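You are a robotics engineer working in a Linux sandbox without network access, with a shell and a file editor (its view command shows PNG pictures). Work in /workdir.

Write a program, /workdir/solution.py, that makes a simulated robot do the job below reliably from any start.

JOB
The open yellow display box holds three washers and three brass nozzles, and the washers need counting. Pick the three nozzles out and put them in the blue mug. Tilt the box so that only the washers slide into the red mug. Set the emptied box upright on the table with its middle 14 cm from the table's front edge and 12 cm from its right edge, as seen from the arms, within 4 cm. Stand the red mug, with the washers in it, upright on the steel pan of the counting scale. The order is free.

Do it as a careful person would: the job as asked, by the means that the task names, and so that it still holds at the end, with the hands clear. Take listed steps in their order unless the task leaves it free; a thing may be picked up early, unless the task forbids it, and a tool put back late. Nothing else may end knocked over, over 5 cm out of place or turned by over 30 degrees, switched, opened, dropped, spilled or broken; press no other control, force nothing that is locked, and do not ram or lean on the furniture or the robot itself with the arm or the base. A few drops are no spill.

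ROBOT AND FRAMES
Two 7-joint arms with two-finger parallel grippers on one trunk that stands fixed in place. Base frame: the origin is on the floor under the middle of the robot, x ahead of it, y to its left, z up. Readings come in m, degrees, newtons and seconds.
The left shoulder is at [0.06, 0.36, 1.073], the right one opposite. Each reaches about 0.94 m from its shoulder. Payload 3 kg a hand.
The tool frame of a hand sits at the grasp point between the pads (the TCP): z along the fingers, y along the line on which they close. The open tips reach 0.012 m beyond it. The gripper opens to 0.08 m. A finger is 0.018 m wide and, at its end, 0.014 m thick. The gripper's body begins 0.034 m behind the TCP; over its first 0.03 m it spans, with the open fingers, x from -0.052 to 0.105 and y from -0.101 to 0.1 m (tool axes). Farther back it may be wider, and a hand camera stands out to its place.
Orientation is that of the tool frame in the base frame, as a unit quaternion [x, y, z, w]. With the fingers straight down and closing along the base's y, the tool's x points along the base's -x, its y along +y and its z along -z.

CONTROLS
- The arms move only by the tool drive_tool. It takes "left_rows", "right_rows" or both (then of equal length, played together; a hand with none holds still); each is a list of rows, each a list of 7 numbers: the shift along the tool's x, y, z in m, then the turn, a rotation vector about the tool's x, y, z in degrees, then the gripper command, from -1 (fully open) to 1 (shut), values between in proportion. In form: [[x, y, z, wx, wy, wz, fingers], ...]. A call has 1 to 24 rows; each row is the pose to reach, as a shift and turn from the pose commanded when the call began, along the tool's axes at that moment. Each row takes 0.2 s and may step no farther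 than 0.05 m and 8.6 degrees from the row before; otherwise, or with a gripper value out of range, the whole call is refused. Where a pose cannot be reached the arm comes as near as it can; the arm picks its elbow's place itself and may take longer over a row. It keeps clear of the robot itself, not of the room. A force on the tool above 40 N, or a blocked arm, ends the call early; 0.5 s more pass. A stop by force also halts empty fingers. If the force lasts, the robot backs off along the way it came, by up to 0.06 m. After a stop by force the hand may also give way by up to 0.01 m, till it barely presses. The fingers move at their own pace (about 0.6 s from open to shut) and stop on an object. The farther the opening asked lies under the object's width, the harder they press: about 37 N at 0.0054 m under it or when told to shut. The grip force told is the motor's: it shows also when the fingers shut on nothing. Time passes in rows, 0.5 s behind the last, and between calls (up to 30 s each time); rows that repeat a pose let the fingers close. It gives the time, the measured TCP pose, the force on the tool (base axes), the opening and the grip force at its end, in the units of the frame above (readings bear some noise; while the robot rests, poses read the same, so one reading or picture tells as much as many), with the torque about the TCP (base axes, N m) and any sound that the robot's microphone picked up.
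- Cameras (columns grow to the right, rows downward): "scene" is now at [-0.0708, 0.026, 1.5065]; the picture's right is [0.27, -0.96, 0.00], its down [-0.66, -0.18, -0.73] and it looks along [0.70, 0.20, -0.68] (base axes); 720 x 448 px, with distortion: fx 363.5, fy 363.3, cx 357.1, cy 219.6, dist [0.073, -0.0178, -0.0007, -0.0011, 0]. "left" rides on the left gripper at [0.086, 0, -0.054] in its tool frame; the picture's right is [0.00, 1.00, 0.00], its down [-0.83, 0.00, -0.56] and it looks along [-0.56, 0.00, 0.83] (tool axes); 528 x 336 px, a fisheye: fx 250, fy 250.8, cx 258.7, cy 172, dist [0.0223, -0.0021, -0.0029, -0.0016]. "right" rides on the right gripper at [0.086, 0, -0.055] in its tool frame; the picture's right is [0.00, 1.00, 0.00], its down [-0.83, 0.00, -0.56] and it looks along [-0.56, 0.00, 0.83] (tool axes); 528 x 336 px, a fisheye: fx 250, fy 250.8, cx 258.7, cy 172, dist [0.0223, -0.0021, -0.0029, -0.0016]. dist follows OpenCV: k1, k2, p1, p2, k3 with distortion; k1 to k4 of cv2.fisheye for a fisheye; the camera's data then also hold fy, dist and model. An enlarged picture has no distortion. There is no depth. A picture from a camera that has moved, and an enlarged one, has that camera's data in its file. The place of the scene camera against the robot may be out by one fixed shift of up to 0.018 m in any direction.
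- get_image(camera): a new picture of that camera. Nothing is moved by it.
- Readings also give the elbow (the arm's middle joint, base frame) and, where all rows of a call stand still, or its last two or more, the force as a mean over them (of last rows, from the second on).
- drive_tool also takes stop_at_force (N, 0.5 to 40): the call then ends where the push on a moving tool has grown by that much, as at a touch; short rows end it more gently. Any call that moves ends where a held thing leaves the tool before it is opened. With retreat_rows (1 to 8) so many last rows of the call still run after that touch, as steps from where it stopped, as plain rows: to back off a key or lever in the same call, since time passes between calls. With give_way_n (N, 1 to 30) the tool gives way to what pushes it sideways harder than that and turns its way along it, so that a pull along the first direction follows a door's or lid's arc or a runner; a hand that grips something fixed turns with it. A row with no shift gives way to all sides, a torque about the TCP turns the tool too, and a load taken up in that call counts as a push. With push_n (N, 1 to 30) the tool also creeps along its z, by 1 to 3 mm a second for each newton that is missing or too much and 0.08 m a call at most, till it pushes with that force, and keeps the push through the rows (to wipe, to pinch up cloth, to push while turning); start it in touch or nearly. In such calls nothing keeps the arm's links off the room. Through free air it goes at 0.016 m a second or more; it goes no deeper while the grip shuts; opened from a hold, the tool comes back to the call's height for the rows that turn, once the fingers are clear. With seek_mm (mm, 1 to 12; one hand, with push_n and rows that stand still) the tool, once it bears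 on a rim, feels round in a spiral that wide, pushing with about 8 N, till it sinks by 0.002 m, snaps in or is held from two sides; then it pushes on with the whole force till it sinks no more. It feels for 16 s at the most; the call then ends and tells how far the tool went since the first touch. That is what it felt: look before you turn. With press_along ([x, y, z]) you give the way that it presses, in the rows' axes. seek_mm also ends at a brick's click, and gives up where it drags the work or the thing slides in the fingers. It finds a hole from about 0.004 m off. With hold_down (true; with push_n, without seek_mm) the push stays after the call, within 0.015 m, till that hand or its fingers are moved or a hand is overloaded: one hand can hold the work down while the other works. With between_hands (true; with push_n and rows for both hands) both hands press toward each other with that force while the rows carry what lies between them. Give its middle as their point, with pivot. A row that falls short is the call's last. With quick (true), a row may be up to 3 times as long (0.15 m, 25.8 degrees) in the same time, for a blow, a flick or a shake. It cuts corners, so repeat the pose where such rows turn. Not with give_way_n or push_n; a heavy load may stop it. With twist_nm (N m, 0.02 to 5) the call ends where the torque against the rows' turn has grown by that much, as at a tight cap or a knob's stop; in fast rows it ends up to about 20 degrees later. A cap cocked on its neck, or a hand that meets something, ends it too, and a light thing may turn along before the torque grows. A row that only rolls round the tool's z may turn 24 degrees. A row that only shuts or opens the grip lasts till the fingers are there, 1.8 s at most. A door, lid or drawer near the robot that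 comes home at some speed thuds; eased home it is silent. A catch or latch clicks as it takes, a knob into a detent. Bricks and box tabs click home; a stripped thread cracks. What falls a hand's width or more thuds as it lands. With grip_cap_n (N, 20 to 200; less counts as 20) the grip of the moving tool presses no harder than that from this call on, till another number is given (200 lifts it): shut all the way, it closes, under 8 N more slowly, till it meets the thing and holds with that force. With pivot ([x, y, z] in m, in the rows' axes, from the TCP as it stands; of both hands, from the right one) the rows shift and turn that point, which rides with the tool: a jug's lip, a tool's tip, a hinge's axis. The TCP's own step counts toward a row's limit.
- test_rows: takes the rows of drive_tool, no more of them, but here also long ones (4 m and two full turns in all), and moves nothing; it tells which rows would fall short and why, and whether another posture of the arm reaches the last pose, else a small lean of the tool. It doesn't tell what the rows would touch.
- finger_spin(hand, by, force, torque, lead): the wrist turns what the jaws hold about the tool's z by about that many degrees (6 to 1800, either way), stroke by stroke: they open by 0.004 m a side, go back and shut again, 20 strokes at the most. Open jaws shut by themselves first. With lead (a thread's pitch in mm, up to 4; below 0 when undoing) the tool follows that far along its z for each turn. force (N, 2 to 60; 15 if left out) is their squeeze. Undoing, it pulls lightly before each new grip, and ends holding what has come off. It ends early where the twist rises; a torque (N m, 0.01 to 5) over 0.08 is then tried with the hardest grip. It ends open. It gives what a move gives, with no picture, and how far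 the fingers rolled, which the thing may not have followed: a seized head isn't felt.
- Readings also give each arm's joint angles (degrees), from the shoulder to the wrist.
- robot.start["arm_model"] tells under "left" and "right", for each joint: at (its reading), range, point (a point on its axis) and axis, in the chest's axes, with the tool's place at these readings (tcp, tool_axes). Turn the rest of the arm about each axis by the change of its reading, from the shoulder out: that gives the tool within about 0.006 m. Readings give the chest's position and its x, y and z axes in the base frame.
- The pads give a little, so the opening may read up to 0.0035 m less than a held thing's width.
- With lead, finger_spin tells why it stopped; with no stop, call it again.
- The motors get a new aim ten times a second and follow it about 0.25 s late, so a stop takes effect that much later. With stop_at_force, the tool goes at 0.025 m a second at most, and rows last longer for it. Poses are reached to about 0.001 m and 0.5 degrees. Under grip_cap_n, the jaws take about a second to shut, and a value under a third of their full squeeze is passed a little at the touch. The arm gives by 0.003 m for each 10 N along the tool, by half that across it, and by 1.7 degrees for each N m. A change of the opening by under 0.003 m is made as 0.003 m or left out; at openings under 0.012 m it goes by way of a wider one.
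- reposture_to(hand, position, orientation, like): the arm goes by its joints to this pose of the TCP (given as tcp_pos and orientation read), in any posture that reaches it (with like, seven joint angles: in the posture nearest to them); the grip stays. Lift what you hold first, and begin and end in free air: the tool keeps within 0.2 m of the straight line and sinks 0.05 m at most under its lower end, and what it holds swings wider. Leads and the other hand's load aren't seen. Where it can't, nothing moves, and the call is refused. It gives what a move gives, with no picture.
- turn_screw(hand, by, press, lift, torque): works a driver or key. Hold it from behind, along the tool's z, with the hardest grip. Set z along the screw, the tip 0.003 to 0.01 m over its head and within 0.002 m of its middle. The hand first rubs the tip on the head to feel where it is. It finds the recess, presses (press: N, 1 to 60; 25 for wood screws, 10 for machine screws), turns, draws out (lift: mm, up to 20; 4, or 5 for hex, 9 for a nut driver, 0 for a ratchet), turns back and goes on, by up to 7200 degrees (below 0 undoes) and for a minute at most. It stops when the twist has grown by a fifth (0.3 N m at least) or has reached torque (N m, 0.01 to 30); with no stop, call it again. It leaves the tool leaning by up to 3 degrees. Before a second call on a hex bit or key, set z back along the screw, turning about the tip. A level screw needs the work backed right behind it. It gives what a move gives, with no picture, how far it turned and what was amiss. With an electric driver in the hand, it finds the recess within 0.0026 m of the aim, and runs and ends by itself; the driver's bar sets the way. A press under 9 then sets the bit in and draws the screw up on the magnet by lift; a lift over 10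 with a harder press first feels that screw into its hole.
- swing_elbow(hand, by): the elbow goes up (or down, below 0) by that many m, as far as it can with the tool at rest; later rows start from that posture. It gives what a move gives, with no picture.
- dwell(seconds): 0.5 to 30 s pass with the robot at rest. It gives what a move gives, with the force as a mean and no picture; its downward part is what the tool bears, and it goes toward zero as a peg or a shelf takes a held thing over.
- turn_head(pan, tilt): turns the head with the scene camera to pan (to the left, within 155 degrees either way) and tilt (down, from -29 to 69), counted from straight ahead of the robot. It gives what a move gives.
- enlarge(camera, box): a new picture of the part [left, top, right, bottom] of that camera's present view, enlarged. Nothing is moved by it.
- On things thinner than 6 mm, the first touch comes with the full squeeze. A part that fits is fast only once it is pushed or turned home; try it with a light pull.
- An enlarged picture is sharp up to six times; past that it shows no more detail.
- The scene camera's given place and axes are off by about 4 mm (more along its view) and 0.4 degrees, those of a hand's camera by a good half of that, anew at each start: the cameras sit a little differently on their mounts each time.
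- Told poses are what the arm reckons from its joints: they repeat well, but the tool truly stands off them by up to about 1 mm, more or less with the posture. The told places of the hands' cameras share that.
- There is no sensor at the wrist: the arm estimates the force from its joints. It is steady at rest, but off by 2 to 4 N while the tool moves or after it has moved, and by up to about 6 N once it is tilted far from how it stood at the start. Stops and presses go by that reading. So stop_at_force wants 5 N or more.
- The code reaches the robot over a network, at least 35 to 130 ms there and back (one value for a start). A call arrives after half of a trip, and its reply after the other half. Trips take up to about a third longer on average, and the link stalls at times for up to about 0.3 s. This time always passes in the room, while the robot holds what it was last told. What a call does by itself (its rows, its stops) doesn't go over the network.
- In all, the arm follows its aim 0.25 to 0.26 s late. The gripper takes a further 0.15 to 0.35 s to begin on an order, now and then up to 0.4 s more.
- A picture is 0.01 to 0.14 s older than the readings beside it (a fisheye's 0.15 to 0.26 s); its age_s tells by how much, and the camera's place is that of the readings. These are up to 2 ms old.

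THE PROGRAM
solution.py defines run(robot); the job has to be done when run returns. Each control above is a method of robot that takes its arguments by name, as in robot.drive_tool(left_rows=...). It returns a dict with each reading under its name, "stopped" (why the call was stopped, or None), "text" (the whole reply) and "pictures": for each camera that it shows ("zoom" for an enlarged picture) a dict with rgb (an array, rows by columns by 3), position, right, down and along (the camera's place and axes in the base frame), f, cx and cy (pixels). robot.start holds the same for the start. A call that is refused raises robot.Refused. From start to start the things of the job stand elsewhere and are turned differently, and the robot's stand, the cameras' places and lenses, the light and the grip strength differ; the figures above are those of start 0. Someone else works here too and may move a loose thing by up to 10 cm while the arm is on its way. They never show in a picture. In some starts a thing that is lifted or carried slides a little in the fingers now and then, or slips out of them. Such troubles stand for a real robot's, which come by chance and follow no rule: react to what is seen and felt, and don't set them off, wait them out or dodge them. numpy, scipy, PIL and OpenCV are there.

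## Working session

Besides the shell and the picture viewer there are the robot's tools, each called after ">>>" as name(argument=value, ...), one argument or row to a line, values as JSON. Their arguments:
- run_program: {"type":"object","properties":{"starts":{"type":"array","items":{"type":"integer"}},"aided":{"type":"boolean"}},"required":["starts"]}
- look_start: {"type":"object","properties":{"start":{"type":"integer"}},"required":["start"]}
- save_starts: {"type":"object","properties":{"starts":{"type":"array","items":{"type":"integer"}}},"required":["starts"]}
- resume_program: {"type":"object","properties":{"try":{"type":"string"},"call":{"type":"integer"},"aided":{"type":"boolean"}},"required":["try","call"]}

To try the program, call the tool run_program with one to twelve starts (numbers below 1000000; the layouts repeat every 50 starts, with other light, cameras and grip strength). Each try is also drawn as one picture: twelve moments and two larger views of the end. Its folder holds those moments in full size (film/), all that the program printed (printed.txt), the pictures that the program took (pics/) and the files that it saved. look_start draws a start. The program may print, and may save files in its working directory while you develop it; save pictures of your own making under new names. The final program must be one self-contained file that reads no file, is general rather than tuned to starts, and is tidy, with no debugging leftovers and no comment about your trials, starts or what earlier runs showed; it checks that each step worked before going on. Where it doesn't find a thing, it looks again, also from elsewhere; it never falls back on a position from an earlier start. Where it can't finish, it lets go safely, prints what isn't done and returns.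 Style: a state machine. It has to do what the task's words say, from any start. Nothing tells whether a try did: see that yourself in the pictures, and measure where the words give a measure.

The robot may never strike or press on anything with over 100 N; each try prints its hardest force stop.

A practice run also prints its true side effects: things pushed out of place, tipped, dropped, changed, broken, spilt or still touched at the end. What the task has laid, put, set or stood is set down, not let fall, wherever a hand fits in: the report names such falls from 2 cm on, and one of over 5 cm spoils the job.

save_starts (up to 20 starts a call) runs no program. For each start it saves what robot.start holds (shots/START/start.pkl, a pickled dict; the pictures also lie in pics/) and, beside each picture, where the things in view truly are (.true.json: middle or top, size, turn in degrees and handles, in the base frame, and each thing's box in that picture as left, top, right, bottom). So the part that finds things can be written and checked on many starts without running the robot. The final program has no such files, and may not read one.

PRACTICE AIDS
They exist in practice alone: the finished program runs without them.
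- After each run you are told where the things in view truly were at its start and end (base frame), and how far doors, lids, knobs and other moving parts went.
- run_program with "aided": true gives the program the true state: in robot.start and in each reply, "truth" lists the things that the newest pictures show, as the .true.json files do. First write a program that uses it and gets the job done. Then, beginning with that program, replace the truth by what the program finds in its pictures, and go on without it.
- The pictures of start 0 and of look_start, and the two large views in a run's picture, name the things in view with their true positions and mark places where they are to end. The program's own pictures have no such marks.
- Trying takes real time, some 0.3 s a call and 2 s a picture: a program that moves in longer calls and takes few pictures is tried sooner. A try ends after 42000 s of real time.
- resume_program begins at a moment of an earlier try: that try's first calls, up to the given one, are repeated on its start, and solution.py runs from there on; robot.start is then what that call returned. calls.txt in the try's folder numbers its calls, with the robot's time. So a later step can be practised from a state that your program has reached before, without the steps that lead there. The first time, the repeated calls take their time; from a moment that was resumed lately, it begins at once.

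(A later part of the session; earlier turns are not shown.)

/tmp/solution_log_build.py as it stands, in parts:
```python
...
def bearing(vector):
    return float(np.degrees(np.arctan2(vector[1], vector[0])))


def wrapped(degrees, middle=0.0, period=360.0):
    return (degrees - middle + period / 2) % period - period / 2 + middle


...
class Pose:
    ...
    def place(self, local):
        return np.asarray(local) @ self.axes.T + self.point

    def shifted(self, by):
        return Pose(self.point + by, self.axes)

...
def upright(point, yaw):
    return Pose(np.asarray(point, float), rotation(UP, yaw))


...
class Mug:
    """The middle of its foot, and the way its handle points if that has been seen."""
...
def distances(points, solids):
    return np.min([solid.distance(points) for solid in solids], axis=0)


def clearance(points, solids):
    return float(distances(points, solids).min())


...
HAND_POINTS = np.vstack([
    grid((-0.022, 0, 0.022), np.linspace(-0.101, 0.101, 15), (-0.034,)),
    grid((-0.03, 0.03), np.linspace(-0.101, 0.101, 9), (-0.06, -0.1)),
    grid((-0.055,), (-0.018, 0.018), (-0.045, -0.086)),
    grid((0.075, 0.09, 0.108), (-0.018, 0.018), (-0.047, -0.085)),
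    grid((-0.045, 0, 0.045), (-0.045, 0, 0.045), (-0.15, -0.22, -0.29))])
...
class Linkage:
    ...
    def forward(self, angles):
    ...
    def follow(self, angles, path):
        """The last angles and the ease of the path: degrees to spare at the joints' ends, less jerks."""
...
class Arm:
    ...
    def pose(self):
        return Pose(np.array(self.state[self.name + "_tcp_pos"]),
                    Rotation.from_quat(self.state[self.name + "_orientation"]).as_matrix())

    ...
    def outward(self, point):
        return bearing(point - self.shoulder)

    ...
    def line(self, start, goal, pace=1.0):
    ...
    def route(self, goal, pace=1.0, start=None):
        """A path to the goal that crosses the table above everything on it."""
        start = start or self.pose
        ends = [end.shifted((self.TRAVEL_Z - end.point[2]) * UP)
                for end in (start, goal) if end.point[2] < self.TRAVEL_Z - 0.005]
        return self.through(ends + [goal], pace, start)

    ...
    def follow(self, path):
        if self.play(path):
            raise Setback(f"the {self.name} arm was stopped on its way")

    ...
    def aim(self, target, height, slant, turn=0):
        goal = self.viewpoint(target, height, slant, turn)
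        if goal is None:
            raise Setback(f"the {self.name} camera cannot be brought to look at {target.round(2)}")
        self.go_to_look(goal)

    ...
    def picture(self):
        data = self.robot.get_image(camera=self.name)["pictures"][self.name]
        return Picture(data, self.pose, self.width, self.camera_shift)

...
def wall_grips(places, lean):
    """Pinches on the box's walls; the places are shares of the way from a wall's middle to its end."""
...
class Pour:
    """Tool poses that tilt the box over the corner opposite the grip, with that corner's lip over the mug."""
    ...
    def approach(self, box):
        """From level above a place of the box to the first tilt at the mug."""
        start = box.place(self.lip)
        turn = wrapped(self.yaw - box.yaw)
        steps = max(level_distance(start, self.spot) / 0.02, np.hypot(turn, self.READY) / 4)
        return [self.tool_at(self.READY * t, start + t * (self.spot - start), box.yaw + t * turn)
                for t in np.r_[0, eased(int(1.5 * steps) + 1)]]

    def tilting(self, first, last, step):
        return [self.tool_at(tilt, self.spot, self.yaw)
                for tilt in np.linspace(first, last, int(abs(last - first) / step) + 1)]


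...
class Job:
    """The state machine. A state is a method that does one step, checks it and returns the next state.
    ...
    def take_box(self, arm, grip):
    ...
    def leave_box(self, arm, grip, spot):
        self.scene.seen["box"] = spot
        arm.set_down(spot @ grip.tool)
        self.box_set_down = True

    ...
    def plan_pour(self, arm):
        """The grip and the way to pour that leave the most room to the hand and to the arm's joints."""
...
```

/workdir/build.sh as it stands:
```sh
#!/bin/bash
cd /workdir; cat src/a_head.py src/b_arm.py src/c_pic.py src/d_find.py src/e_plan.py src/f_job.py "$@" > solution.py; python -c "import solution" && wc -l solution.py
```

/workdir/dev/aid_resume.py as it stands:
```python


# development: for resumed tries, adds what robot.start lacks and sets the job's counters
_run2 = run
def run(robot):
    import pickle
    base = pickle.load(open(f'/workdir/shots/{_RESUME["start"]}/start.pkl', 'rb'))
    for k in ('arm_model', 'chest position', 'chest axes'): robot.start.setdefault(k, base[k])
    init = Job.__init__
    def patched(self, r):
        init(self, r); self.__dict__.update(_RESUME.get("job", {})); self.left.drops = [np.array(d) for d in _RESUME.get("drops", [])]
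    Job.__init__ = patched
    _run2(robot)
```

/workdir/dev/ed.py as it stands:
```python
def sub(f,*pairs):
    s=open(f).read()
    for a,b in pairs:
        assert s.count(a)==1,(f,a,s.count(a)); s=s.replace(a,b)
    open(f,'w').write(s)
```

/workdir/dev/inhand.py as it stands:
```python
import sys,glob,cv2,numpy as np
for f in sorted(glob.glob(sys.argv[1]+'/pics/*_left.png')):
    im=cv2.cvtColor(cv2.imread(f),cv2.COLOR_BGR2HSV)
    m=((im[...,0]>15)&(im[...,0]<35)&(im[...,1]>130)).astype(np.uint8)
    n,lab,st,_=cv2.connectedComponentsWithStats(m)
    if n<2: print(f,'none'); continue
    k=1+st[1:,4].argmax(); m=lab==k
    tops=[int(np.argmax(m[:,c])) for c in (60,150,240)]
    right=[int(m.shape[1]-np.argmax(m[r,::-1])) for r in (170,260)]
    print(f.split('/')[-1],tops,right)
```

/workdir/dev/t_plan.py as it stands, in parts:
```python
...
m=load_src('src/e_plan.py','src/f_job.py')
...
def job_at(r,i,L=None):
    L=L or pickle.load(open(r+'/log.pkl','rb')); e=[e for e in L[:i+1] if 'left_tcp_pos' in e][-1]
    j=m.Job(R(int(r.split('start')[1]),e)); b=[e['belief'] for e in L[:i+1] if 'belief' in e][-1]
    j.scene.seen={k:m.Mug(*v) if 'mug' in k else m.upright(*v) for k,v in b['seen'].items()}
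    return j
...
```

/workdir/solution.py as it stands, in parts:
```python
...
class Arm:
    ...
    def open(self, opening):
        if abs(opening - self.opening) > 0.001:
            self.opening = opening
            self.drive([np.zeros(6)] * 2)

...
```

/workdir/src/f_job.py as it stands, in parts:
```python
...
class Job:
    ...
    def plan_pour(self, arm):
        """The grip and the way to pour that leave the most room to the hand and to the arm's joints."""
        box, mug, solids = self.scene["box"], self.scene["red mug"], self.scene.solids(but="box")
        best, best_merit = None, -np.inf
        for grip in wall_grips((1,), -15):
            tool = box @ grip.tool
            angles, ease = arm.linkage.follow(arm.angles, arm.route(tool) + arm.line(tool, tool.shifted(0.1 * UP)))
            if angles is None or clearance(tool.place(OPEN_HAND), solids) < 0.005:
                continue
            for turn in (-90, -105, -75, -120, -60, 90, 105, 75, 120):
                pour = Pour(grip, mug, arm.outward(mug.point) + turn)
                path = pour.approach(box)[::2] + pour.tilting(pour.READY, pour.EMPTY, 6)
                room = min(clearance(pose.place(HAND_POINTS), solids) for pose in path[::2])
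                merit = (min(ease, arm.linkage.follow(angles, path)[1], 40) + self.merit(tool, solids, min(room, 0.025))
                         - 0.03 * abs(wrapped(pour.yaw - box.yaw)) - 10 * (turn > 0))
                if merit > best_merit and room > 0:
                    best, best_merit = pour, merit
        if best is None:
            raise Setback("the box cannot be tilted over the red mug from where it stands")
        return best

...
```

```bash
cd /workdir && python - <<'E'
import pickle,numpy as np
from scipy.spatial.transform import Rotation as R
for run,i in (('021_start35',116),('030_start64',175),('036_start65',119)):
    L=pickle.load(open(f'runs/{run}/log.pkl','rb'))
    p0=np.array(L[i-1]['left_tcp_pos']); R0=R.from_quat(L[i-1]['left_orientation'])
    print(run,'grip',p0,R0.as_matrix()[:,2].round(2),'w',L[i-1]['left_gripper_width'],L[i]['left_gripper_width'],L[i].get('heard'),'F',L[i-1]['left_contact_force'],L[i-1]['left_ft_torque'])
    for row in L[i]['kw']['left_rows'][::3]+L[i]['kw']['left_rows'][-1:]:
        Rw=R0*R.from_rotvec(row[3:6],degrees=True)*R0.inv()
        print('   ',(p0+R0.apply(row[:3])).round(3),'tilt',np.degrees(np.arccos(Rw.as_matrix()[2,2])).round(1))
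    for e in L[i-8:i+6]:
        if 'belief' in e: print('  ',e['belief']['state'],{k:(v[0].round(3).tolist(),None if v[1] is None else round(v[1])) for k,v in e['belief']['seen'].items() if k in('box','red mug',"table's corner")})
    for j,e in enumerate(L):
        if 'return_washers' in e.get('who',[]) and e['call']=='drive_tool' and 'grip_cap_n' in e['kw']: print('  stray picked at',e['left_tcp_pos'])
E
ls runs/021_start35/pics | tr '\n' ' ' | cut -c1-100; cat runs/021_start35/states.txt; cat runs/030_start64/states.txt; for r in 025_start35 031_start64 032_start64 033_start64 034_start64; do echo $r; tail -n 25 runs/$r/solution.py | head -0; cat runs/$r/printed.txt | head; done
```

```text
021_start35 grip [ 0.4831 -0.2883  0.779 ] [ 0.26  0.   -0.97] w 0.0024 0.0024 thud F [1.0, -2.2, -0.3] [0.35, -0.02, 0.02]
    [ 0.483 -0.288  0.784] tilt 0.0
    [ 0.483 -0.289  0.839] tilt 0.1
    [ 0.483 -0.289  0.878] tilt 0.2
    [ 0.481 -0.286  0.879] tilt 0.5
    [ 0.473 -0.279  0.881] tilt 1.3
    [ 0.461 -0.267  0.885] tilt 2.6
    [ 0.447 -0.25   0.89 ] tilt 4.3
    [ 0.436 -0.235  0.894] tilt 5.7
   bring_box_to_mug {"table's corner": ([0.402, -0.352, 0.74], 0), 'box': ([0.513, -0.215, 0.74], 0), 'red mug': ([0.53, -0.006, 0.74], 225)}
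030_start64 grip [ 0.4796 -0.2909  0.7797] [ 0.26 -0.   -0.97] w 0.0026 0.0026 thud F [-1.3, 0.7, -2.0] [-0.12, -0.17, 0.04]
    [ 0.48  -0.291  0.785] tilt 0.0
    [ 0.479 -0.291  0.839] tilt 0.2
    [ 0.479 -0.292  0.878] tilt 0.3
    [ 0.477 -0.288  0.879] tilt 0.4
    [ 0.47  -0.276  0.882] tilt 1.4
    [ 0.461 -0.256  0.887] tilt 2.9
    [ 0.449 -0.228  0.893] tilt 5.0
    [ 0.445 -0.217  0.895] tilt 5.8
   bring_box_to_mug {"table's corner": ([0.398, -0.348, 0.74], 0), 'box': ([0.51, -0.218, 0.74], 0), 'red mug': ([0.623, 0.175, 0.74], 185)}
  stray picked at [0.4956, 0.0996, 0.7526]
  stray picked at [0.4077, -0.144, 0.7523]
036_start65 grip [ 0.4715 -0.1979  0.7793] [-0.01 -0.26 -0.97] w 0.0023 0.0023 thud F [2.6, -1.5, 1.3] [0.14, 0.21, -0.04]
    [ 0.471 -0.198  0.785] tilt 0.0
    [ 0.471 -0.198  0.839] tilt 0.2
    [ 0.471 -0.198  0.878] tilt 0.4
    [ 0.476 -0.188  0.882] tilt 1.4
    [ 0.488 -0.162  0.891] tilt 4.7
    [ 0.505 -0.125  0.906] tilt 9.7
    [ 0.525 -0.08   0.922] tilt 15.9
    [ 0.546 -0.031  0.939] tilt 22.7
    [0.559 0.001 0.95 ] tilt 27.4
   bring_box_to_mug {"table's corner": ([0.302, -0.348, 0.74], 0), 'box': ([0.411, -0.241, 0.74], -1), 'red mug': ([0.508, 0.058, 0.74], 285)}
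000_left.json 000_left.png 000_right.json 000_right.png 000_scene.json 000_scene.png 005_right.json 
2:survey 10:inspect_box=3 17:fetch_box 28:inspect_box=3 36:pick_nozzle 42:carry_nozzle 45:lower_nozzle 49:count_nozzles=1,0.10 53:inspect_box=2 59:pick_nozzle 65:carry_nozzle 68:lower_nozzle 72:count_nozzles=2,0.20 77:inspect_box=1 83:pick_nozzle 89:carry_nozzle 93:lower_nozzle 97:count_nozzles=3,0.30 101:inspect_box=0 107:bring_box_to_mug 120:empty_box 128:set_box_down 138:inspect_box=0 146:check_washers 156:carry_mug 173:inspect_box=0
2:survey 10:inspect_box=3 17:fetch_box 28:inspect_box=3 36:pick_nozzle 42:carry_nozzle 45:lower_nozzle 49:count_nozzles=1,0.10 53:inspect_box=2 60:pick_nozzle 66:carry_nozzle 67:recover 69:survey 69:count_nozzles=1,0.11 74:inspect_box=1 80:pick_nozzle 85:carry_nozzle 88:lower_nozzle 92:count_nozzles=2,0.20 97:inspect_box=0 103:seek_nozzle 115:pick_nozzle 119:carry_nozzle 120:recover 122:survey 122:count_nozzles=2,0.20 126:inspect_box=0 132:seek_nozzle 145:pick_nozzle 149:carry_nozzle 153:lower_nozzle 157:count_nozzles=3,0.30 161:inspect_box=0 167:bring_box_to_mug 179:empty_box 187:set_box_down 197:inspect_box=0 204:check_washers 208:seek_washers 218:return_washers 232:recover 234:survey 234:inspect_box=0 241:bring_box_to_mug 254:empty_box 264:set_box_down 273:inspect_box=0 280:check_washers 284:carry_mug 301:inspect_box=0
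025_start35
The job is done.
031_start64
0 [] 2.2 [-87.  -77.1 125.4  68.1  51.5  51.7  41. ] [-84.6 -68.  121.8  71.4  46.9  58.3  40.4] [('dis', [0.508, -0.218, 0.859], 4), ('was', [0.512, -0.189, 0.839], 176)]
1 [] 2.2 [-87.1 -77.2 125.4  67.8  51.6  52.2  41. ] [-84.  -69.  120.3  71.4  49.   58.7  39.6] [('dis', [0.509, -0.218, 0.863], 0), ('was', [0.515, -0.189, 0.843], 180)]
2 [] 2.1 [-86.6 -78.3 123.8  67.5  53.2  52.6  40.9] [-83.2 -70.  118.8  71.5  50.6  59.   39.7] [('dis', [0.508, -0.218, 0.862], 1), ('was', [0.514, -0.189, 0.842], 179)]
3 [] 2.2 [-86.  -78.9 122.7  67.7  54.6  53.3  40.5] [-82.7 -70.7 117.6  71.5  51.8  59.6  39.2] [('dis', [0.508, -0.218, 0.862], 0), ('was', [0.514, -0.188, 0.842], 180)]
4 [] 2.2 [-85.7 -79.4 121.8  67.5  55.9  53.7  40.1] [-82.5 -71.2 116.8  71.5  52.9  60.1  38.3] [('dis', [0.508, -0.218, 0.863], 0), ('was', [0.514, -0.188, 0.843], 180)]
5 [] 2.2 [-85.4 -79.9 121.   67.5  56.9  54.1  39.6] [-82.7 -71.9 116.1  70.6  53.8  61.2  38.4] [('dis', [0.508, -0.219, 0.863], 0), ('was', [0.513, -0.189, 0.843], 180)]
6 [] 2.2 [-84.9 -80.2 120.3  67.9  57.7  54.3  39.2] [-81.7 -72.  115.4  71.8  54.7  60.6  37.3] [('dis', [0.507, -0.218, 0.863], 0), ('was', [0.514, -0.189, 0.843], 180)]
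7 [] 2.2 [-84.9 -80.7 119.7  67.4  58.3  54.8  39.2] [-81.7 -72.7 114.7  71.2  55.3  61.1  37.9] [('dis', [0.507, -0.218, 0.862], 0), ('was', [0.513, -0.189, 0.842], 180)]
8 [] 2.2 [-84.5 -80.9 119.3  67.8  59.1  54.8  38.8] [-81.2 -72.8 114.3  71.9  56.1  61.   37.4] [('dis', [0.507, -0.217, 0.863], 1), ('was', [0.513, -0.189, 0.842], 179)]
9 [] 2.1 [-84.5 -81.4 118.8  67.6  59.5  54.8  38.7] [-81.1 -73.3 113.9  71.8  56.5  60.9  37.3] [('dis', [0.508, -0.218, 0.862], 1), ('was', [0.513, -0.189, 0.842], 179)]
032_start64
396.4 [] [ 0.4799 -0.2912  0.8781] 0.0026 [-3.2, 2.2, -2.7] [('dis', [0.509, -0.218, 0.863], 1), ('was', [0.474, -0.219, 0.843], 1), ('was', [0.544, -0.179, 0.843], 1)]
402.1 [] [ 0.4798 -0.2912  0.8779] 0.0026 [-3.3, 2.2, -2.6] [('dis', [0.509, -0.218, 0.863], 1), ('was', [0.474, -0.219, 0.843], 1), ('was', [0.544, -0.179, 0.842], 1)]
410.1 [] [ 0.4801 -0.2902  0.8799] 0.0255 [-1.8, 1.1, -3.1] [('dis', [0.509, -0.218, 0.765], 0), ('was', [0.543, -0.258, 0.745], 0), ('was', [0.473, -0.218, 0.745], 0), ('was', [0.544, -0.178, 0.745], 0)]
033_start64
394.6 [] [ 0.4793 -0.2914  0.8781] 0.0026 [-0.9, 0.3, -4.1] [('dis', [0.508, -0.218, 0.863], 1), ('was', [0.473, -0.219, 0.843], 1), ('was', [0.543, -0.179, 0.843], 1)]
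400.2 [] [ 0.4793 -0.2913  0.8779] 0.0026 [-1.0, 0.3, -4.1] [('dis', [0.508, -0.218, 0.862], 1), ('was', [0.473, -0.219, 0.843], 1), ('was', [0.543, -0.179, 0.842], 1)]
408.2 [] [ 0.4796 -0.2912  0.8794] 0.0255 [-2.6, 1.6, -2.8] [('dis', [0.509, -0.218, 0.765], 0), ('was', [0.544, -0.258, 0.745], 0), ('was', [0.474, -0.218, 0.745], 0), ('was', [0.544, -0.178, 0.745], 0)]
034_start64
393.4 [] [ 0.4794 -0.2916  0.8782] 0.0026 [-1.3, 1.4, -3.1] [('dis', [0.508, -0.219, 0.863], 1), ('was', [0.473, -0.219, 0.843], 1), ('was', [0.544, -0.179, 0.843], 1)]
399.0 [] [ 0.4795 -0.2916  0.8778] 0.0026 [-1.3, 1.2, -3.1] [('dis', [0.508, -0.219, 0.862], 1), ('was', [0.473, -0.219, 0.843], 1), ('was', [0.543, -0.179, 0.842], 1)]
407.0 [] [ 0.4795 -0.2911  0.8797] 0.0255 [-1.1, 1.1, -3.4] [('dis', [0.508, -0.217, 0.765], 0), ('was', [0.543, -0.258, 0.745], 0), ('was', [0.473, -0.218, 0.745], 0), ('was', [0.544, -0.178, 0.745], 0)]
```

```bash
cd /workdir && ./build.sh && cat dev/t_plan.py && cat dev/data.py | head -60; nproc
```

```text
1569 solution.py
"""replans the mug's carry from the logged beliefs"""
import sys; sys.path.insert(0,'/workdir/dev')
from data import *
m=load_src('src/e_plan.py','src/f_job.py')
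class R:
    def __init__(s,L,i): 
        s.start=pickle.load(open(f'/workdir/shots/{L%50}/start.pkl','rb')); s.e=i
    def dwell(s,**k): return dict(s.e)
def job_at(r,i,L=None):
    L=L or pickle.load(open(r+'/log.pkl','rb')); e=[e for e in L[:i+1] if 'left_tcp_pos' in e][-1]
    j=m.Job(R(int(r.split('start')[1]),e)); b=[e['belief'] for e in L[:i+1] if 'belief' in e][-1]
    j.scene.seen={k:m.Mug(*v) if 'mug' in k else m.upright(*v) for k,v in b['seen'].items()}
    return j
if __name__=='__main__':
  for r in sorted(glob.glob('runs/0[123]*/log.pkl')):
    r=r[:-8]
    if r[5:8]<'015' or r[5:8] in('018','019','020','025','026','027','028','029'): continue
    L=pickle.load(open(r+'/log.pkl','rb')); i=next((i for i,e in enumerate(L) if 'carry_mug' in e['who'] and e['call']=='get_image'),None)
    if i is None: continue
    j=job_at(r,i,L); out=[]
    for low in(6,26):
        j.left.linkage.low[3]=low
        try: g,end=j.plan_mug_carry(j.left); out.append(round(1000*m.level_distance(end.point,j.scene['pan'].point)))
        except m.Setback: out.append('FAIL')
    print(r.split('start')[1],out,end=' ')
import pickle,glob,os,json,numpy as np
from PIL import Image
NS={}
def load_src(*extra):
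    import types,sys
    m=types.ModuleType('sol'); m.DEBUG={}; sys.modules['sol']=m
    fs=['src/a_head.py','src/b_arm.py','src/c_pic.py']+sorted(glob.glob('/workdir/src/d_*.py'))+list(extra)
    for f in fs:
        f=os.path.join('/workdir',f); exec(compile(open(f).read(),f,'exec'),m.__dict__)
    return m
def shots(run):
    L=pickle.load(open(run+'/log.pkl','rb')); S=None; known={}; F=sorted(glob.glob(run+'/pics/*.png'))
    for i,e in enumerate(L):
        if 'left_tcp_pos' in e: S=e
        for t in e.get('truth') or []: known[t['name']]=t
        if e['call'] in('get_image','enlarge','start'):
            for c,p in e['pics'].items():
                f=next((f for f in F if f.endswith('_'+c+'.png')),None)
                if f is None: continue
                F.remove(f); j=json.load(open(f[:-3]+'json')); assert np.allclose(j['position'],p['position'],atol=2e-4),(f,i)
                yield dict(run=run,i=i,cam=c,file=f,meta=p,truth=e.get('truth'),known=dict(known),who=[w for w in e['who'] if w not in('call','run','_run','<module>')],state=S,kw=e['kw'])
def pic(m,s,shift=np.zeros(3)):
    h=hand(s)
    return m.Picture(dict(s['meta'],rgb=np.array(Image.open(s['file']).convert('RGB'))),tool(m,s),s['state'][h+'_gripper_width'],shift)
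def hand(s): return s['cam'] if s['cam']!='zoom' else s['kw']['camera']
def tool(m,s): h=hand(s); return m.Pose(np.array(s['state'][h+'_tcp_pos']),m.Rotation.from_quat(s['state'][h+'_orientation']).as_matrix())
def show(a,lo,hi): return np.repeat((np.clip(np.nan_to_num((a-lo)/(hi-lo),nan=0.5),0,1)*255).astype(np.uint8)[...,None],3,2)
def things(s,n): return [t for t in s['truth'] or [] if t['name']==n]
RUNS=sorted(r for r in glob.glob('/workdir/runs/00[789]_*') if os.path.exists(r+'/log.pkl') and r[-6:] not in('start2','start6') or '009' in r)
2
```

```bash
cd /workdir && cat > dev/t_pour.py <<'E'
"""replans the pour from the logged beliefs, with grips at different places on the wall"""
import sys; sys.path.insert(0,'/workdir/dev')
from t_plan import *
def plan(self, arm, places, leans):
    box, mug, solids = self.scene["box"], self.scene["red mug"], self.scene.solids(but="box")
    best, best_merit = None, -np.inf
    for lean in leans:
      for grip in m.wall_grips(places, lean):
        tool = box @ grip.tool
        angles, ease = arm.linkage.follow(arm.angles, arm.route(tool) + arm.line(tool, tool.shifted(0.1 * m.UP)))
        if angles is None or m.clearance(tool.place(m.OPEN_HAND), solids) < 0.005: continue
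        for turn in (-90, -105, -75, -120, -60, 90, 105, 75, 120):
            pour = m.Pour(grip, mug, arm.outward(mug.point) + turn)
            path = pour.approach(box)[::2] + pour.tilting(pour.READY, pour.EMPTY, 6)
            room = min(m.clearance(pose.place(m.HAND_POINTS), solids) for pose in path[::2])
            e2=arm.linkage.follow(angles, path)[1]
            merit = (min(ease, e2, 40) + self.merit(tool, solids, min(room, 0.025)) - 0.03 * abs(m.wrapped(pour.yaw - box.yaw)) - 10 * (turn > 0))
            if merit > best_merit and room > 0: best, best_merit = (round(min(ease,e2)),round(room*1000),round(1000*m.clearance(tool.place(m.OPEN_HAND), solids)),turn,lean,round(m.bearing(tool.point-box.point))), merit
    return best
seen=set()
for r in sorted(glob.glob('runs/0[123]*/log.pkl'),reverse=True):
    r=r[:-8]
    if r[5:8]<'015' or r[5:8] in('018','019','020','025','026','027','028','029','037','038'): continue
    n=int(r.split('start')[1])%50
    if n in seen: continue
    L=pickle.load(open(r+'/log.pkl','rb')); i=next((i for i,e in enumerate(L) if 'bring_box_to_mug' in e['who'] and e['call']=='get_image'),None)
    if i is None: continue
    seen.add(n); j=job_at(r,i,L)
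    print(r.split('start')[1],*[plan(j,j.left,p,l) for p,l in eval(sys.argv[1])],flush=True)
E
time python dev/t_pour.py '[((1,),(-15,)),((0,),(-15,)),((0,),(0,))]'
```

```text
67 (23, 49, 200, -75, -15, -112) (20, 31, 177, -60, -15, -90) (22, 23, 155, -75, 0, -180)
65 (41, 52, 47, -105, -15, 37) (42, 31, 48, -105, -15, 90) (40, 15, 57, -90, 0, 90)
63 (29, 49, 59, -90, -15, 68) (28, 31, 134, -90, -15, 180) (32, 24, 82, -120, 0, 90)
60 (24, 53, 127, -60, -15, 142) (24, 31, 129, -90, -15, 90) (29, 33, 188, -105, 0, -90)
58 (42, 60, 63, -105, -15, 144) (42, 41, 33, -105, -15, 92) (41, 33, 35, -120, 0, 92)
56 (41, 58, 34, -90, -15, 37) (43, 31, 72, -105, -15, 0) (44, 22, 88, -120, 0, 0)
54 (40, 60, 37, -105, -15, 37) (39, 31, 76, -105, -15, 90) (42, 33, 63, -105, 0, 90)
52 (39, 52, 121, -120, -15, 143) (38, 24, 153, -120, -15, 180) (40, 15, 108, -105, 0, 90)
80 (39, 60, 115, -120, -15, 142) (40, 41, 99, -60, -15, 89) (43, 24, 99, -90, 0, 89)
76 (37, 60, 33, -90, -15, 37) (38, 31, 64, -90, -15, 0) (36, 23, 80, -90, 0, 0)
70 (46, 60, 36, -105, -15, 143) (47, 31, 54, -105, -15, -180) (40, 23, 66, -90, 0, -180)
66 (36, 60, 131, -90, -15, 142) (34, 41, 132, -90, -15, 89) (42, 33, 116, -75, 0, 89)
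62 (42, 49, 36, -90, -15, 68) (39, 31, 36, -90, -15, 90) (42, 24, 36, -90, 0, 90)
59 (42, 60, 127, -105, -15, 142) (39, 31, 132, -60, -15, 90) (41, 24, 115, -75, 0, 90)
55 (45, 53, 31, -105, -15, 143) (46, 22, 60, -105, -15, -180) (39, 23, 76, -90, 0, -180)
51 (40, 53, 13, -120, -15, 142) (44, 31, 29, -75, -15, 90) (42, 33, 42, -90, 0, 90)
85 (34, 50, 95, -90, -15, -112) (34, 31, 92, -90, -15, -90) (44, 6, 28, -105, 0, -180)
72 (24, 38, 98, -90, -15, -112) (25, 22, 53, -90, -15, 0) (40, 15, 19, -120, 0, 90)
68 (25, 52, 64, -75, -15, 143) (24, 31, 186, -90, -15, -90) (32, 15, 63, -75, 0, 90)
64 (22, 42, 205, -90, -15, -113) (20, 31, 184, -90, -15, -91) (18, 15, 172, -90, 0, -91)
57 (43, 60, 29, -105, -15, 37) (43, 31, 74, -105, -15, 0) (39, 23, 92, -105, 0, 0)
53 (43, 60, 72, -120, -15, 143) (43, 31, 94, -120, -15, -180) (36, 23, 108, -120, 0, -180)
50 (39, 52, 44, -90, -15, 38) (40, 22, 59, -120, -15, -180) (31, 23, 82, -75, 0, 0)
39 (42, 60, 30, -105, -15, 39) (44, 31, 74, -105, -15, 2) (47, 23, 92, -105, 0, 2)
38 (38, 52, 105, -105, -15, 142) (38, 24, 101, -90, -15, 90) (43, 15, 101, -105, 0, 90)
37 (25, 60, 161, -60, -15, -113) (25, 31, 62, -75, -15, 179) (26, 33, 164, -60, 0, -91)
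36 (29, 60, 89, -90, -15, -112) (33, 31, 52, -105, -15, 0) (30, 23, 70, -105, 0, 0)
34 (42, 54, 47, -105, -15, 143) (42, 31, 80, -105, -15, 180) (40, 23, 86, -105, 0, 180)
33 (32, 49, 41, -105, -15, 142) (32, 24, 78, -90, -15, 0) (39, 15, 42, -120, 0, 90)
32 (34, 38, 40, -105, -15, 68) (41, 31, 28, -75, -15, 90) (42, 15, 36, -90, 0, 90)
31 (36, 53, 44, -120, -15, 143) (33, 31, 80, -105, -15, -180) (40, 33, 15, -105, 0, 90)
29 (45, 60, 50, -105, -15, 68) (45, 28, 76, -105, -15, 0) (46, 23, 89, -105, 0, 0)
28 (24, 50, 118, -60, -15, 143) (23, 31, 122, -90, -15, 90) (29, 27, 105, -105, 0, 90)
25 (45, 60, 49, -105, -15, 37) (41, 41, 48, -105, -15, 90) (42, 33, 55, -105, 0, 90)
27 (36, 49, 11, -120, -15, 143) (33, 24, 52, -105, -15, 0) (39, 15, 19, -105, 0, 90)
24 (40, 50, 61, -90, -15, 68) (39, 24, 85, -90, -15, 0) (43, 15, 79, -90, 0, 90)
23 (43, 60, 51, -105, -15, 37) (38, 41, 44, -105, -15, 90) (44, 33, 44, -120, 0, 90)
21 (27, 50, 80, -90, -15, -112) (35, 22, 25, -105, -15, 180) (22, 15, 117, -105, 0, -90)
real	1m47.468s
user	1m47.344s
sys	0m0.102s
```

```bash
cd /workdir && cat > dev/t_pour2.py <<'E'
"""room of the whole arm during the pour"""
import sys; sys.path.insert(0,'/workdir/dev')
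from t_plan import *
orig=m.wall_grips
seen=set()
for r in sorted(glob.glob('runs/0[123]*/log.pkl'),reverse=True):
    r=r[:-8]
    if r[5:8]<'015' or r[5:8] in('018','019','020','025','026','027','028','029','037','038'): continue
    n=int(r.split('start')[1])%50
    if n in seen: continue
    L=pickle.load(open(r+'/log.pkl','rb')); i=next((i for i,e in enumerate(L) if 'bring_box_to_mug' in e['who'] and e['call']=='get_image'),None)
    if i is None: continue
    seen.add(n); j=job_at(r,i,L); arm=j.left; out=[]
    for place in (1,0):
        m.wall_grips=lambda p,l: orig((place,),l)
        pour=j.plan_pour(arm); box=j.scene['box']; solids=j.scene.solids(but='box')
        tool=box@pour.grip.tool
        a,_=arm.linkage.follow(arm.angles,arm.route(tool)+arm.line(tool,tool.shifted(0.1*m.UP))+pour.approach(box)+pour.tilting(50,122,6))
        t,pts,_=arm.linkage.forward(a)
        sk=np.vstack([np.linspace(pts[3],pts[5],10),np.linspace(pts[5],pts[6],4)])
        hp=t.place(m.HAND_POINTS); d=m.distances(hp,solids)
        out.append(f"skel {1000*m.clearance(sk,solids):4.0f} z {sk[:,2].min():.3f} handz {hp[:,2].min():.3f} near {m.HAND_POINTS[d.argmin()].round(3)} {1000*d.min():.0f}")
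    print(r.split('start')[1],' | '.join(out),flush=True)
    if len(seen)>14: break
E
python dev/t_pour2.py
```

```text
67 skel  117 z 0.937 handz 0.810 near [-0.03   0.101 -0.06 ] 49 | skel   99 z 0.919 handz 0.792 near [-0.03   0.101 -0.06 ] 31
65 skel  117 z 0.937 handz 0.810 near [-0.03  -0.101 -0.06 ] 49 | skel   99 z 0.919 handz 0.792 near [-0.03   0.101 -0.1  ] 24
63 skel  117 z 0.937 handz 0.810 near [-0.03   0.101 -0.06 ] 49 | skel   93 z 0.910 handz 0.783 near [-0.03   0.101 -0.06 ] 22
60 skel  117 z 0.937 handz 0.810 near [-0.03   0.101 -0.06 ] 53 | skel   99 z 0.919 handz 0.792 near [-0.03  -0.101 -0.06 ] 31
58 skel  117 z 0.937 handz 0.810 near [-0.03   0.101 -0.06 ] 53 | skel  105 z 0.919 handz 0.792 near [-0.03   0.101 -0.06 ] 31
56 skel  117 z 0.937 handz 0.810 near [-0.03  -0.101 -0.06 ] 49 | skel   90 z 0.910 handz 0.783 near [-0.03  -0.101 -0.06 ] 22
54 skel  117 z 0.937 handz 0.810 near [-0.03  -0.101 -0.06 ] 53 | skel  105 z 0.919 handz 0.792 near [-0.03  -0.101 -0.06 ] 31
52 skel  117 z 0.937 handz 0.810 near [-0.03   0.101 -0.06 ] 49 | skel   90 z 0.910 handz 0.783 near [-0.03   0.101 -0.06 ] 22
80 skel  117 z 0.937 handz 0.810 near [-0.03   0.101 -0.06 ] 53 | skel   99 z 0.919 handz 0.792 near [-0.03  -0.101 -0.06 ] 31
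76 skel  117 z 0.937 handz 0.810 near [-0.03  -0.101 -0.06 ] 53 | skel   93 z 0.910 handz 0.783 near [-0.03  -0.101 -0.06 ] 22
70 skel  117 z 0.937 handz 0.810 near [-0.03   0.101 -0.06 ] 53 | skel   93 z 0.910 handz 0.783 near [-0.03   0.101 -0.06 ] 22
66 skel  117 z 0.937 handz 0.810 near [-0.03   0.101 -0.06 ] 53 | skel  105 z 0.919 handz 0.792 near [-0.03  -0.101 -0.06 ] 31
62 skel  117 z 0.937 handz 0.810 near [-0.03   0.101 -0.06 ] 49 | skel  105 z 0.919 handz 0.792 near [-0.03   0.101 -0.06 ] 31
59 skel  117 z 0.937 handz 0.810 near [-0.03   0.101 -0.06 ] 53 | skel   91 z 0.919 handz 0.792 near [-0.03  -0.101 -0.06 ] 31
55 skel  117 z 0.937 handz 0.810 near [-0.03   0.101 -0.06 ] 53 | skel   90 z 0.910 handz 0.783 near [-0.03   0.101 -0.06 ] 22
```

```bash
cd /workdir && cat > /tmp/res.py <<'E'
_RESUME=dict(start=14,job=dict(delivered=3,brass=0.3))
_FROM=('030_start64',166); _PLACE=0
E
cat > /tmp/exp.py <<'E'

def run(robot):
    import pickle
    global wall_grips
    L = pickle.load(open(f'/workdir/runs/{_FROM[0]}/log.pkl', 'rb'))
    job = Job(robot); arm = job.left
    b = [e['belief'] for e in L[:_FROM[1] + 1] if 'belief' in e][-1]
    job.scene.seen = {k: Mug(*v) if 'mug' in k else upright(*v) for k, v in b['seen'].items()}
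    arm.camera_shift = b['shifts'][0]
    orig = wall_grips
    wall_grips = lambda p, l: orig((_PLACE,), l)
    def washers():
        arm.aim(job.scene['box'].point, 0.22, 3); arm.picture()
        box = [t for t in robot.log[-1]['truth'] if 'box' in t['name']][0]
        return sorted((1000 * (np.array(t['middle']) - box['middle'])[:2]).round().tolist() for t in robot.log[-1]['truth'] if t['name'] == 'washer')
    print(washers())
    for k in range(3):
        pour = job.plan_pour(arm)
        job.take_box(arm, pour.grip)
        box = job.scene['box']; arm.picture()
        path = pour.approach(box)[:9]
        arm.follow(arm.line(arm.pose, path[0], 0.5) + path[1:]); arm.picture()
        arm.follow(path[::-1])
        job.leave_box(arm, pour.grip, box)
        print(k, pour.grip.tool.point.round(3), washers())
E
./build.sh /tmp/res.py /tmp/exp.py dev/aid_log.py dev/aid_resume.py; python - <<'E'
import json,glob
print(open(sorted(glob.glob('/workdir/shots/14/pics/*.true.json'))[0]).read()[:500])
E
```

```text
1638 solution.py
{"time_s": 0.0, "things": [{"name": "glue nozzle", "centre": [0.775, -0.17, 0.766], "size": [0.024, 0.021, 0.045], "yaw": 90.0, "tilt": 0, "foot_top_z": [0.744, 0.789], "box": [89, 125, 101, 139]}, {"name": "enamel mug", "centre": [0.483, 0.309, 0.78], "size": [0.118, 0.086, 0.08], "yaw": -40.0, "tilt": 0, "foot_top_z": [0.74, 0.82], "handles": [[0.527, 0.272, 0.791]], "box": [278, -54, 349, 12]}, {"name": "glue nozzle", "centre": [0.785, -0.21, 0.766], "size": [0.024, 0.021, 0.045], "yaw": 90.0
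```

>>> resume_program(
  try="030_start64",
  call=166,
  aided=true,
)

```text
start 64: the program crashed; ended at 379 s after 4 calls; force stops 0; side effects: none; picture: runs/039_start64/film.png
truly, at the start (base frame, m): glue nozzle middle [0.775, -0.17, 0.766], turned 90.0 degrees; enamel mug middle [0.484, 0.308, 0.78], turned -40.0 degrees; glue nozzle middle [0.785, -0.21, 0.766], turned 90.0 degrees; glue nozzle middle [0.775, -0.25, 0.766], turned 90.0 degrees; display box middle [0.78, -0.21, 0.765], turned -90.0 degrees; enamel mug middle [0.607, 0.173, 0.78], turned -176.0 degrees; washer middle [0.815, -0.17, 0.745], turned 90.0 degrees; packing table middle [0.9, 0.47, 0.37], turned 90.0 degrees; scale pan top [0.875, 0.09, 0.82], turned -90.0 degrees; counting scale article dial middle [0.72, 0.195, 0.801], turned to 0.0 degrees (shut 0.0, open 120.0); counting scale tare button middle [0.704, 0.09, 0.796], slid to -0.0 (shut 0.0, open 0.004); counting scale power switch middle [0.69, -0.025, 0.804], turned to -0.0 degrees (shut 0.0, open 56.0)
truly, at the end (base frame, m): enamel mug middle [0.483, 0.308, 0.78], turned -40.0 degrees; display box middle [0.509, -0.218, 0.765], turned -90.0 degrees; enamel mug middle [0.607, 0.173, 0.78], turned -176.0 degrees; washer middle [0.543, -0.258, 0.745], turned 90.0 degrees; washer middle [0.473, -0.218, 0.745], turned 90.0 degrees; washer middle [0.544, -0.178, 0.745], turned 90.0 degrees; packing table middle [0.9, 0.47, 0.37], turned 90.0 degrees; counting scale pan middle [0.875, 0.09, 0.819], slid to 0.0015 (shut 0.0, open 0.016)
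truly, parts that move: counting scale article dial turns from 0 (shut) to 120 (open) degrees: 0 at the start, 0 to 0 on the way, 0 at the end; counting scale tare button slides from 0 (shut) to 4 (open) mm: -0 at the start, -0 to -0 on the way, -0 at the end; counting scale power switch turns from 0 (shut) to 56 (open) degrees: -0 at the start, -0 to -0 on the way, -0 at the end; counting scale pan slides from 0 (shut) to 16 (open) mm: 1.5 at the start, 1.5 to 1.5 on the way, 1.5 at the end; bag sealer time dial turns from 0 (shut) to 140 (open) degrees: 0 at the start, 0 to 0 on the way, 0 at the end
Traceback (most recent call last):
  File "solution.py", line 1638, in run
    _run2(robot)
    ~~~~~^^^^^^^
  File "solution.py", line 1624, in run
    try: _run(p)
         ~~~~^^^
  File "solution.py", line 1587, in run
    print(washers())
          ~~~~~~~^^
  File "solution.py", line 1586, in washers
    return sorted((1000 * (np.array(t['middle']) - box['middle'])[:2]).round().tolist() for t in robot.log[-1]['truth'] if t['name'] == 'washer')
  File "solution.py", line 1586, in <genexpr>
    return sorted((1000 * (np.array(t['middle']) - box['middle'])[:2]).round().tolist() for t in robot.log[-1]['truth'] if t['name'] == 'washer')
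                                    ~^^^^^^^^^^
KeyError: 'middle'
```

```bash
cd /workdir && sed -i "s/\['middle'\]/['centre']/g" /tmp/exp.py && ./build.sh /tmp/res.py /tmp/exp.py dev/aid_log.py dev/aid_resume.py
```

```text
1638 solution.py
```

>>> resume_program(
  try="030_start64",
  call=166,
  aided=true,
)

```text
start 64: the program ran to its end; ended at 486 s after 55 calls; force stops 0; side effects: none; picture: runs/040_start64/film.png
truly, at the start (base frame, m): glue nozzle middle [0.775, -0.17, 0.766], turned 90.0 degrees; enamel mug middle [0.484, 0.308, 0.78], turned -40.0 degrees; glue nozzle middle [0.785, -0.21, 0.766], turned 90.0 degrees; glue nozzle middle [0.775, -0.25, 0.766], turned 90.0 degrees; display box middle [0.78, -0.21, 0.765], turned -90.0 degrees; enamel mug middle [0.607, 0.173, 0.78], turned -176.0 degrees; washer middle [0.815, -0.17, 0.745], turned 90.0 degrees; packing table middle [0.9, 0.47, 0.37], turned 90.0 degrees; scale pan top [0.875, 0.09, 0.82], turned -90.0 degrees; counting scale article dial middle [0.72, 0.195, 0.801], turned to 0.0 degrees (shut 0.0, open 120.0); counting scale tare button middle [0.704, 0.09, 0.796], slid to -0.0 (shut 0.0, open 0.004); counting scale power switch middle [0.69, -0.025, 0.804], turned to -0.0 degrees (shut 0.0, open 56.0)
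truly, at the end (base frame, m): enamel mug middle [0.483, 0.308, 0.78], turned -40.0 degrees; display box middle [0.509, -0.221, 0.765], turned -91.0 degrees; enamel mug middle [0.607, 0.173, 0.78], turned -176.0 degrees; washer middle [0.543, -0.261, 0.745], turned 89.0 degrees; washer middle [0.474, -0.221, 0.745], turned 90.0 degrees; washer middle [0.544, -0.181, 0.745], turned 89.0 degrees; packing table middle [0.9, 0.47, 0.37], turned 90.0 degrees; counting scale pan middle [0.875, 0.09, 0.819], slid to 0.0015 (shut 0.0, open 0.016)
truly, parts that move: counting scale article dial turns from 0 (shut) to 120 (open) degrees: 0 at the start, 0 to 0 on the way, 0 at the end; counting scale tare button slides from 0 (shut) to 4 (open) mm: -0 at the start, -0 to -0 on the way, -0 at the end; counting scale power switch turns from 0 (shut) to 56 (open) degrees: -0 at the start, -0 to -0 on the way, -0 at the end; counting scale pan slides from 0 (shut) to 16 (open) mm: 1.5 at the start, 1.5 to 1.5 on the way, 1.5 at the end
[[-36.0, 0.0], [34.0, -40.0], [35.0, 40.0]]
0 [ 0.    -0.074  0.039] [[-36.0, 0.0], [34.0, -40.0], [35.0, 40.0]]
1 [ 0.    -0.074  0.039] [[-36.0, 0.0], [34.0, -40.0], [35.0, 40.0]]
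2 [ 0.    -0.074  0.039] [[-35.0, 0.0], [34.0, -40.0], [35.0, 40.0]]
```

```bash
cd /workdir && python dev/inhand.py runs/040_start64 | sed -n '3,4p;7,8p;11,12p'; sed -i "s/_PLACE=0/_PLACE=1/" /tmp/res.py && sed -i 's/for k in range(3)/for k in range(2)/' /tmp/exp.py && ./build.sh /tmp/res.py /tmp/exp.py dev/aid_log.py dev/aid_resume.py
```

```text
216_left.png [0, 0, 0] [528, 508]
218_left.png [0, 0, 0] [528, 484]
234_left.png [0, 0, 0] [528, 505]
236_left.png [0, 0, 0] [528, 483]
253_left.png [0, 0, 0] [528, 508]
255_left.png [0, 0, 0] [528, 484]
1638 solution.py
```

>>> resume_program(
  try="030_start64",
  call=166,
  aided=true,
)

```text
start 64: the program ran to its end; ended at 450 s after 38 calls; force stops 0; side effects: none; picture: runs/041_start64/film.png
truly, at the start (base frame, m): glue nozzle middle [0.775, -0.17, 0.766], turned 90.0 degrees; enamel mug middle [0.484, 0.308, 0.78], turned -40.0 degrees; glue nozzle middle [0.785, -0.21, 0.766], turned 90.0 degrees; glue nozzle middle [0.775, -0.25, 0.766], turned 90.0 degrees; display box middle [0.78, -0.21, 0.765], turned -90.0 degrees; enamel mug middle [0.607, 0.173, 0.78], turned -176.0 degrees; washer middle [0.815, -0.17, 0.745], turned 90.0 degrees; packing table middle [0.9, 0.47, 0.37], turned 90.0 degrees; scale pan top [0.875, 0.09, 0.82], turned -90.0 degrees; counting scale article dial middle [0.72, 0.195, 0.801], turned to 0.0 degrees (shut 0.0, open 120.0); counting scale tare button middle [0.704, 0.09, 0.796], slid to -0.0 (shut 0.0, open 0.004); counting scale power switch middle [0.69, -0.025, 0.804], turned to -0.0 degrees (shut 0.0, open 56.0)
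truly, at the end (base frame, m): enamel mug middle [0.483, 0.308, 0.78], turned -40.0 degrees; display box middle [0.51, -0.219, 0.765], turned -90.0 degrees; enamel mug middle [0.607, 0.173, 0.78], turned -176.0 degrees; washer middle [0.545, -0.258, 0.745], turned 90.0 degrees; washer middle [0.475, -0.218, 0.745], turned 90.0 degrees; washer middle [0.545, -0.178, 0.745], turned 90.0 degrees; packing table middle [0.9, 0.47, 0.37], turned 90.0 degrees; scale pan top [0.875, 0.09, 0.82], turned -90.0 degrees; counting scale pan middle [0.875, 0.09, 0.819], slid to 0.0015 (shut 0.0, open 0.016)
truly, parts that move: counting scale article dial turns from 0 (shut) to 120 (open) degrees: 0 at the start, 0 to 0 on the way, 0 at the end; counting scale tare button slides from 0 (shut) to 4 (open) mm: -0 at the start, -0 to -0 on the way, -0 at the end; counting scale power switch turns from 0 (shut) to 56 (open) degrees: -0 at the start, -0 to -0 on the way, -0 at the end; counting scale pan slides from 0 (shut) to 16 (open) mm: 1.5 at the start, 1.5 to 1.5 on the way, 1.5 at the end
[[-36.0, 0.0], [34.0, -40.0], [35.0, 40.0]]
0 [-0.03  -0.074  0.039] [[-36.0, 0.0], [34.0, -40.0], [35.0, 40.0]]
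1 [-0.03  -0.074  0.039] [[-35.0, 1.0], [35.0, -39.0], [35.0, 41.0]]
```

>>> resume_program(
  try="030_start64",
  call=166,
  aided=true,
)

```text
start 64: the program ran to its end; ended at 451 s after 38 calls; force stops 0; side effects: none; picture: runs/042_start64/film.png
truly, at the start (base frame, m): glue nozzle middle [0.775, -0.17, 0.766], turned 90.0 degrees; enamel mug middle [0.484, 0.308, 0.78], turned -40.0 degrees; glue nozzle middle [0.785, -0.21, 0.766], turned 90.0 degrees; glue nozzle middle [0.775, -0.25, 0.766], turned 90.0 degrees; display box middle [0.78, -0.21, 0.765], turned -90.0 degrees; enamel mug middle [0.607, 0.173, 0.78], turned -176.0 degrees; washer middle [0.815, -0.17, 0.745], turned 90.0 degrees; packing table middle [0.9, 0.47, 0.37], turned 90.0 degrees; scale pan top [0.875, 0.09, 0.82], turned -90.0 degrees; counting scale article dial middle [0.72, 0.195, 0.801], turned to 0.0 degrees (shut 0.0, open 120.0); counting scale tare button middle [0.704, 0.09, 0.796], slid to -0.0 (shut 0.0, open 0.004); counting scale power switch middle [0.69, -0.025, 0.804], turned to -0.0 degrees (shut 0.0, open 56.0)
truly, at the end (base frame, m): enamel mug middle [0.483, 0.308, 0.78], turned -40.0 degrees; display box middle [0.509, -0.219, 0.765], turned -91.0 degrees; enamel mug middle [0.607, 0.173, 0.78], turned -176.0 degrees; washer middle [0.543, -0.259, 0.745], turned 90.0 degrees; washer middle [0.474, -0.218, 0.745], turned 90.0 degrees; washer middle [0.545, -0.179, 0.745], turned 89.0 degrees; packing table middle [0.9, 0.47, 0.37], turned 90.0 degrees; scale pan top [0.875, 0.09, 0.82], turned -90.0 degrees; counting scale pan middle [0.875, 0.09, 0.819], slid to 0.0015 (shut 0.0, open 0.016)
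truly, parts that move: counting scale article dial turns from 0 (shut) to 120 (open) degrees: 0 at the start, 0 to 0 on the way, 0 at the end; counting scale tare button slides from 0 (shut) to 4 (open) mm: -0 at the start, -0 to -0 on the way, -0 at the end; counting scale power switch turns from 0 (shut) to 56 (open) degrees: -0 at the start, -0 to -0 on the way, -0 at the end; counting scale pan slides from 0 (shut) to 16 (open) mm: 1.5 at the start, 1.5 to 1.5 on the way, 1.5 at the end
[[-36.0, 0.0], [34.0, -40.0], [35.0, 40.0]]
0 [-0.03  -0.074  0.039] [[-35.0, 0.0], [35.0, -40.0], [36.0, 40.0]]
1 [-0.03  -0.074  0.039] [[-35.0, 1.0], [34.0, -40.0], [36.0, 40.0]]
```

```bash
cd /workdir && PYTHONPATH=dev python - <<'E'
from ed import sub
sub('src/f_job.py',("for grip in wall_grips((1,), -15):","for grip in wall_grips((0,), -15):"))
E
./build.sh dev/aid_state.py dev/aid_log.py
```

```text
1621 solution.py
```

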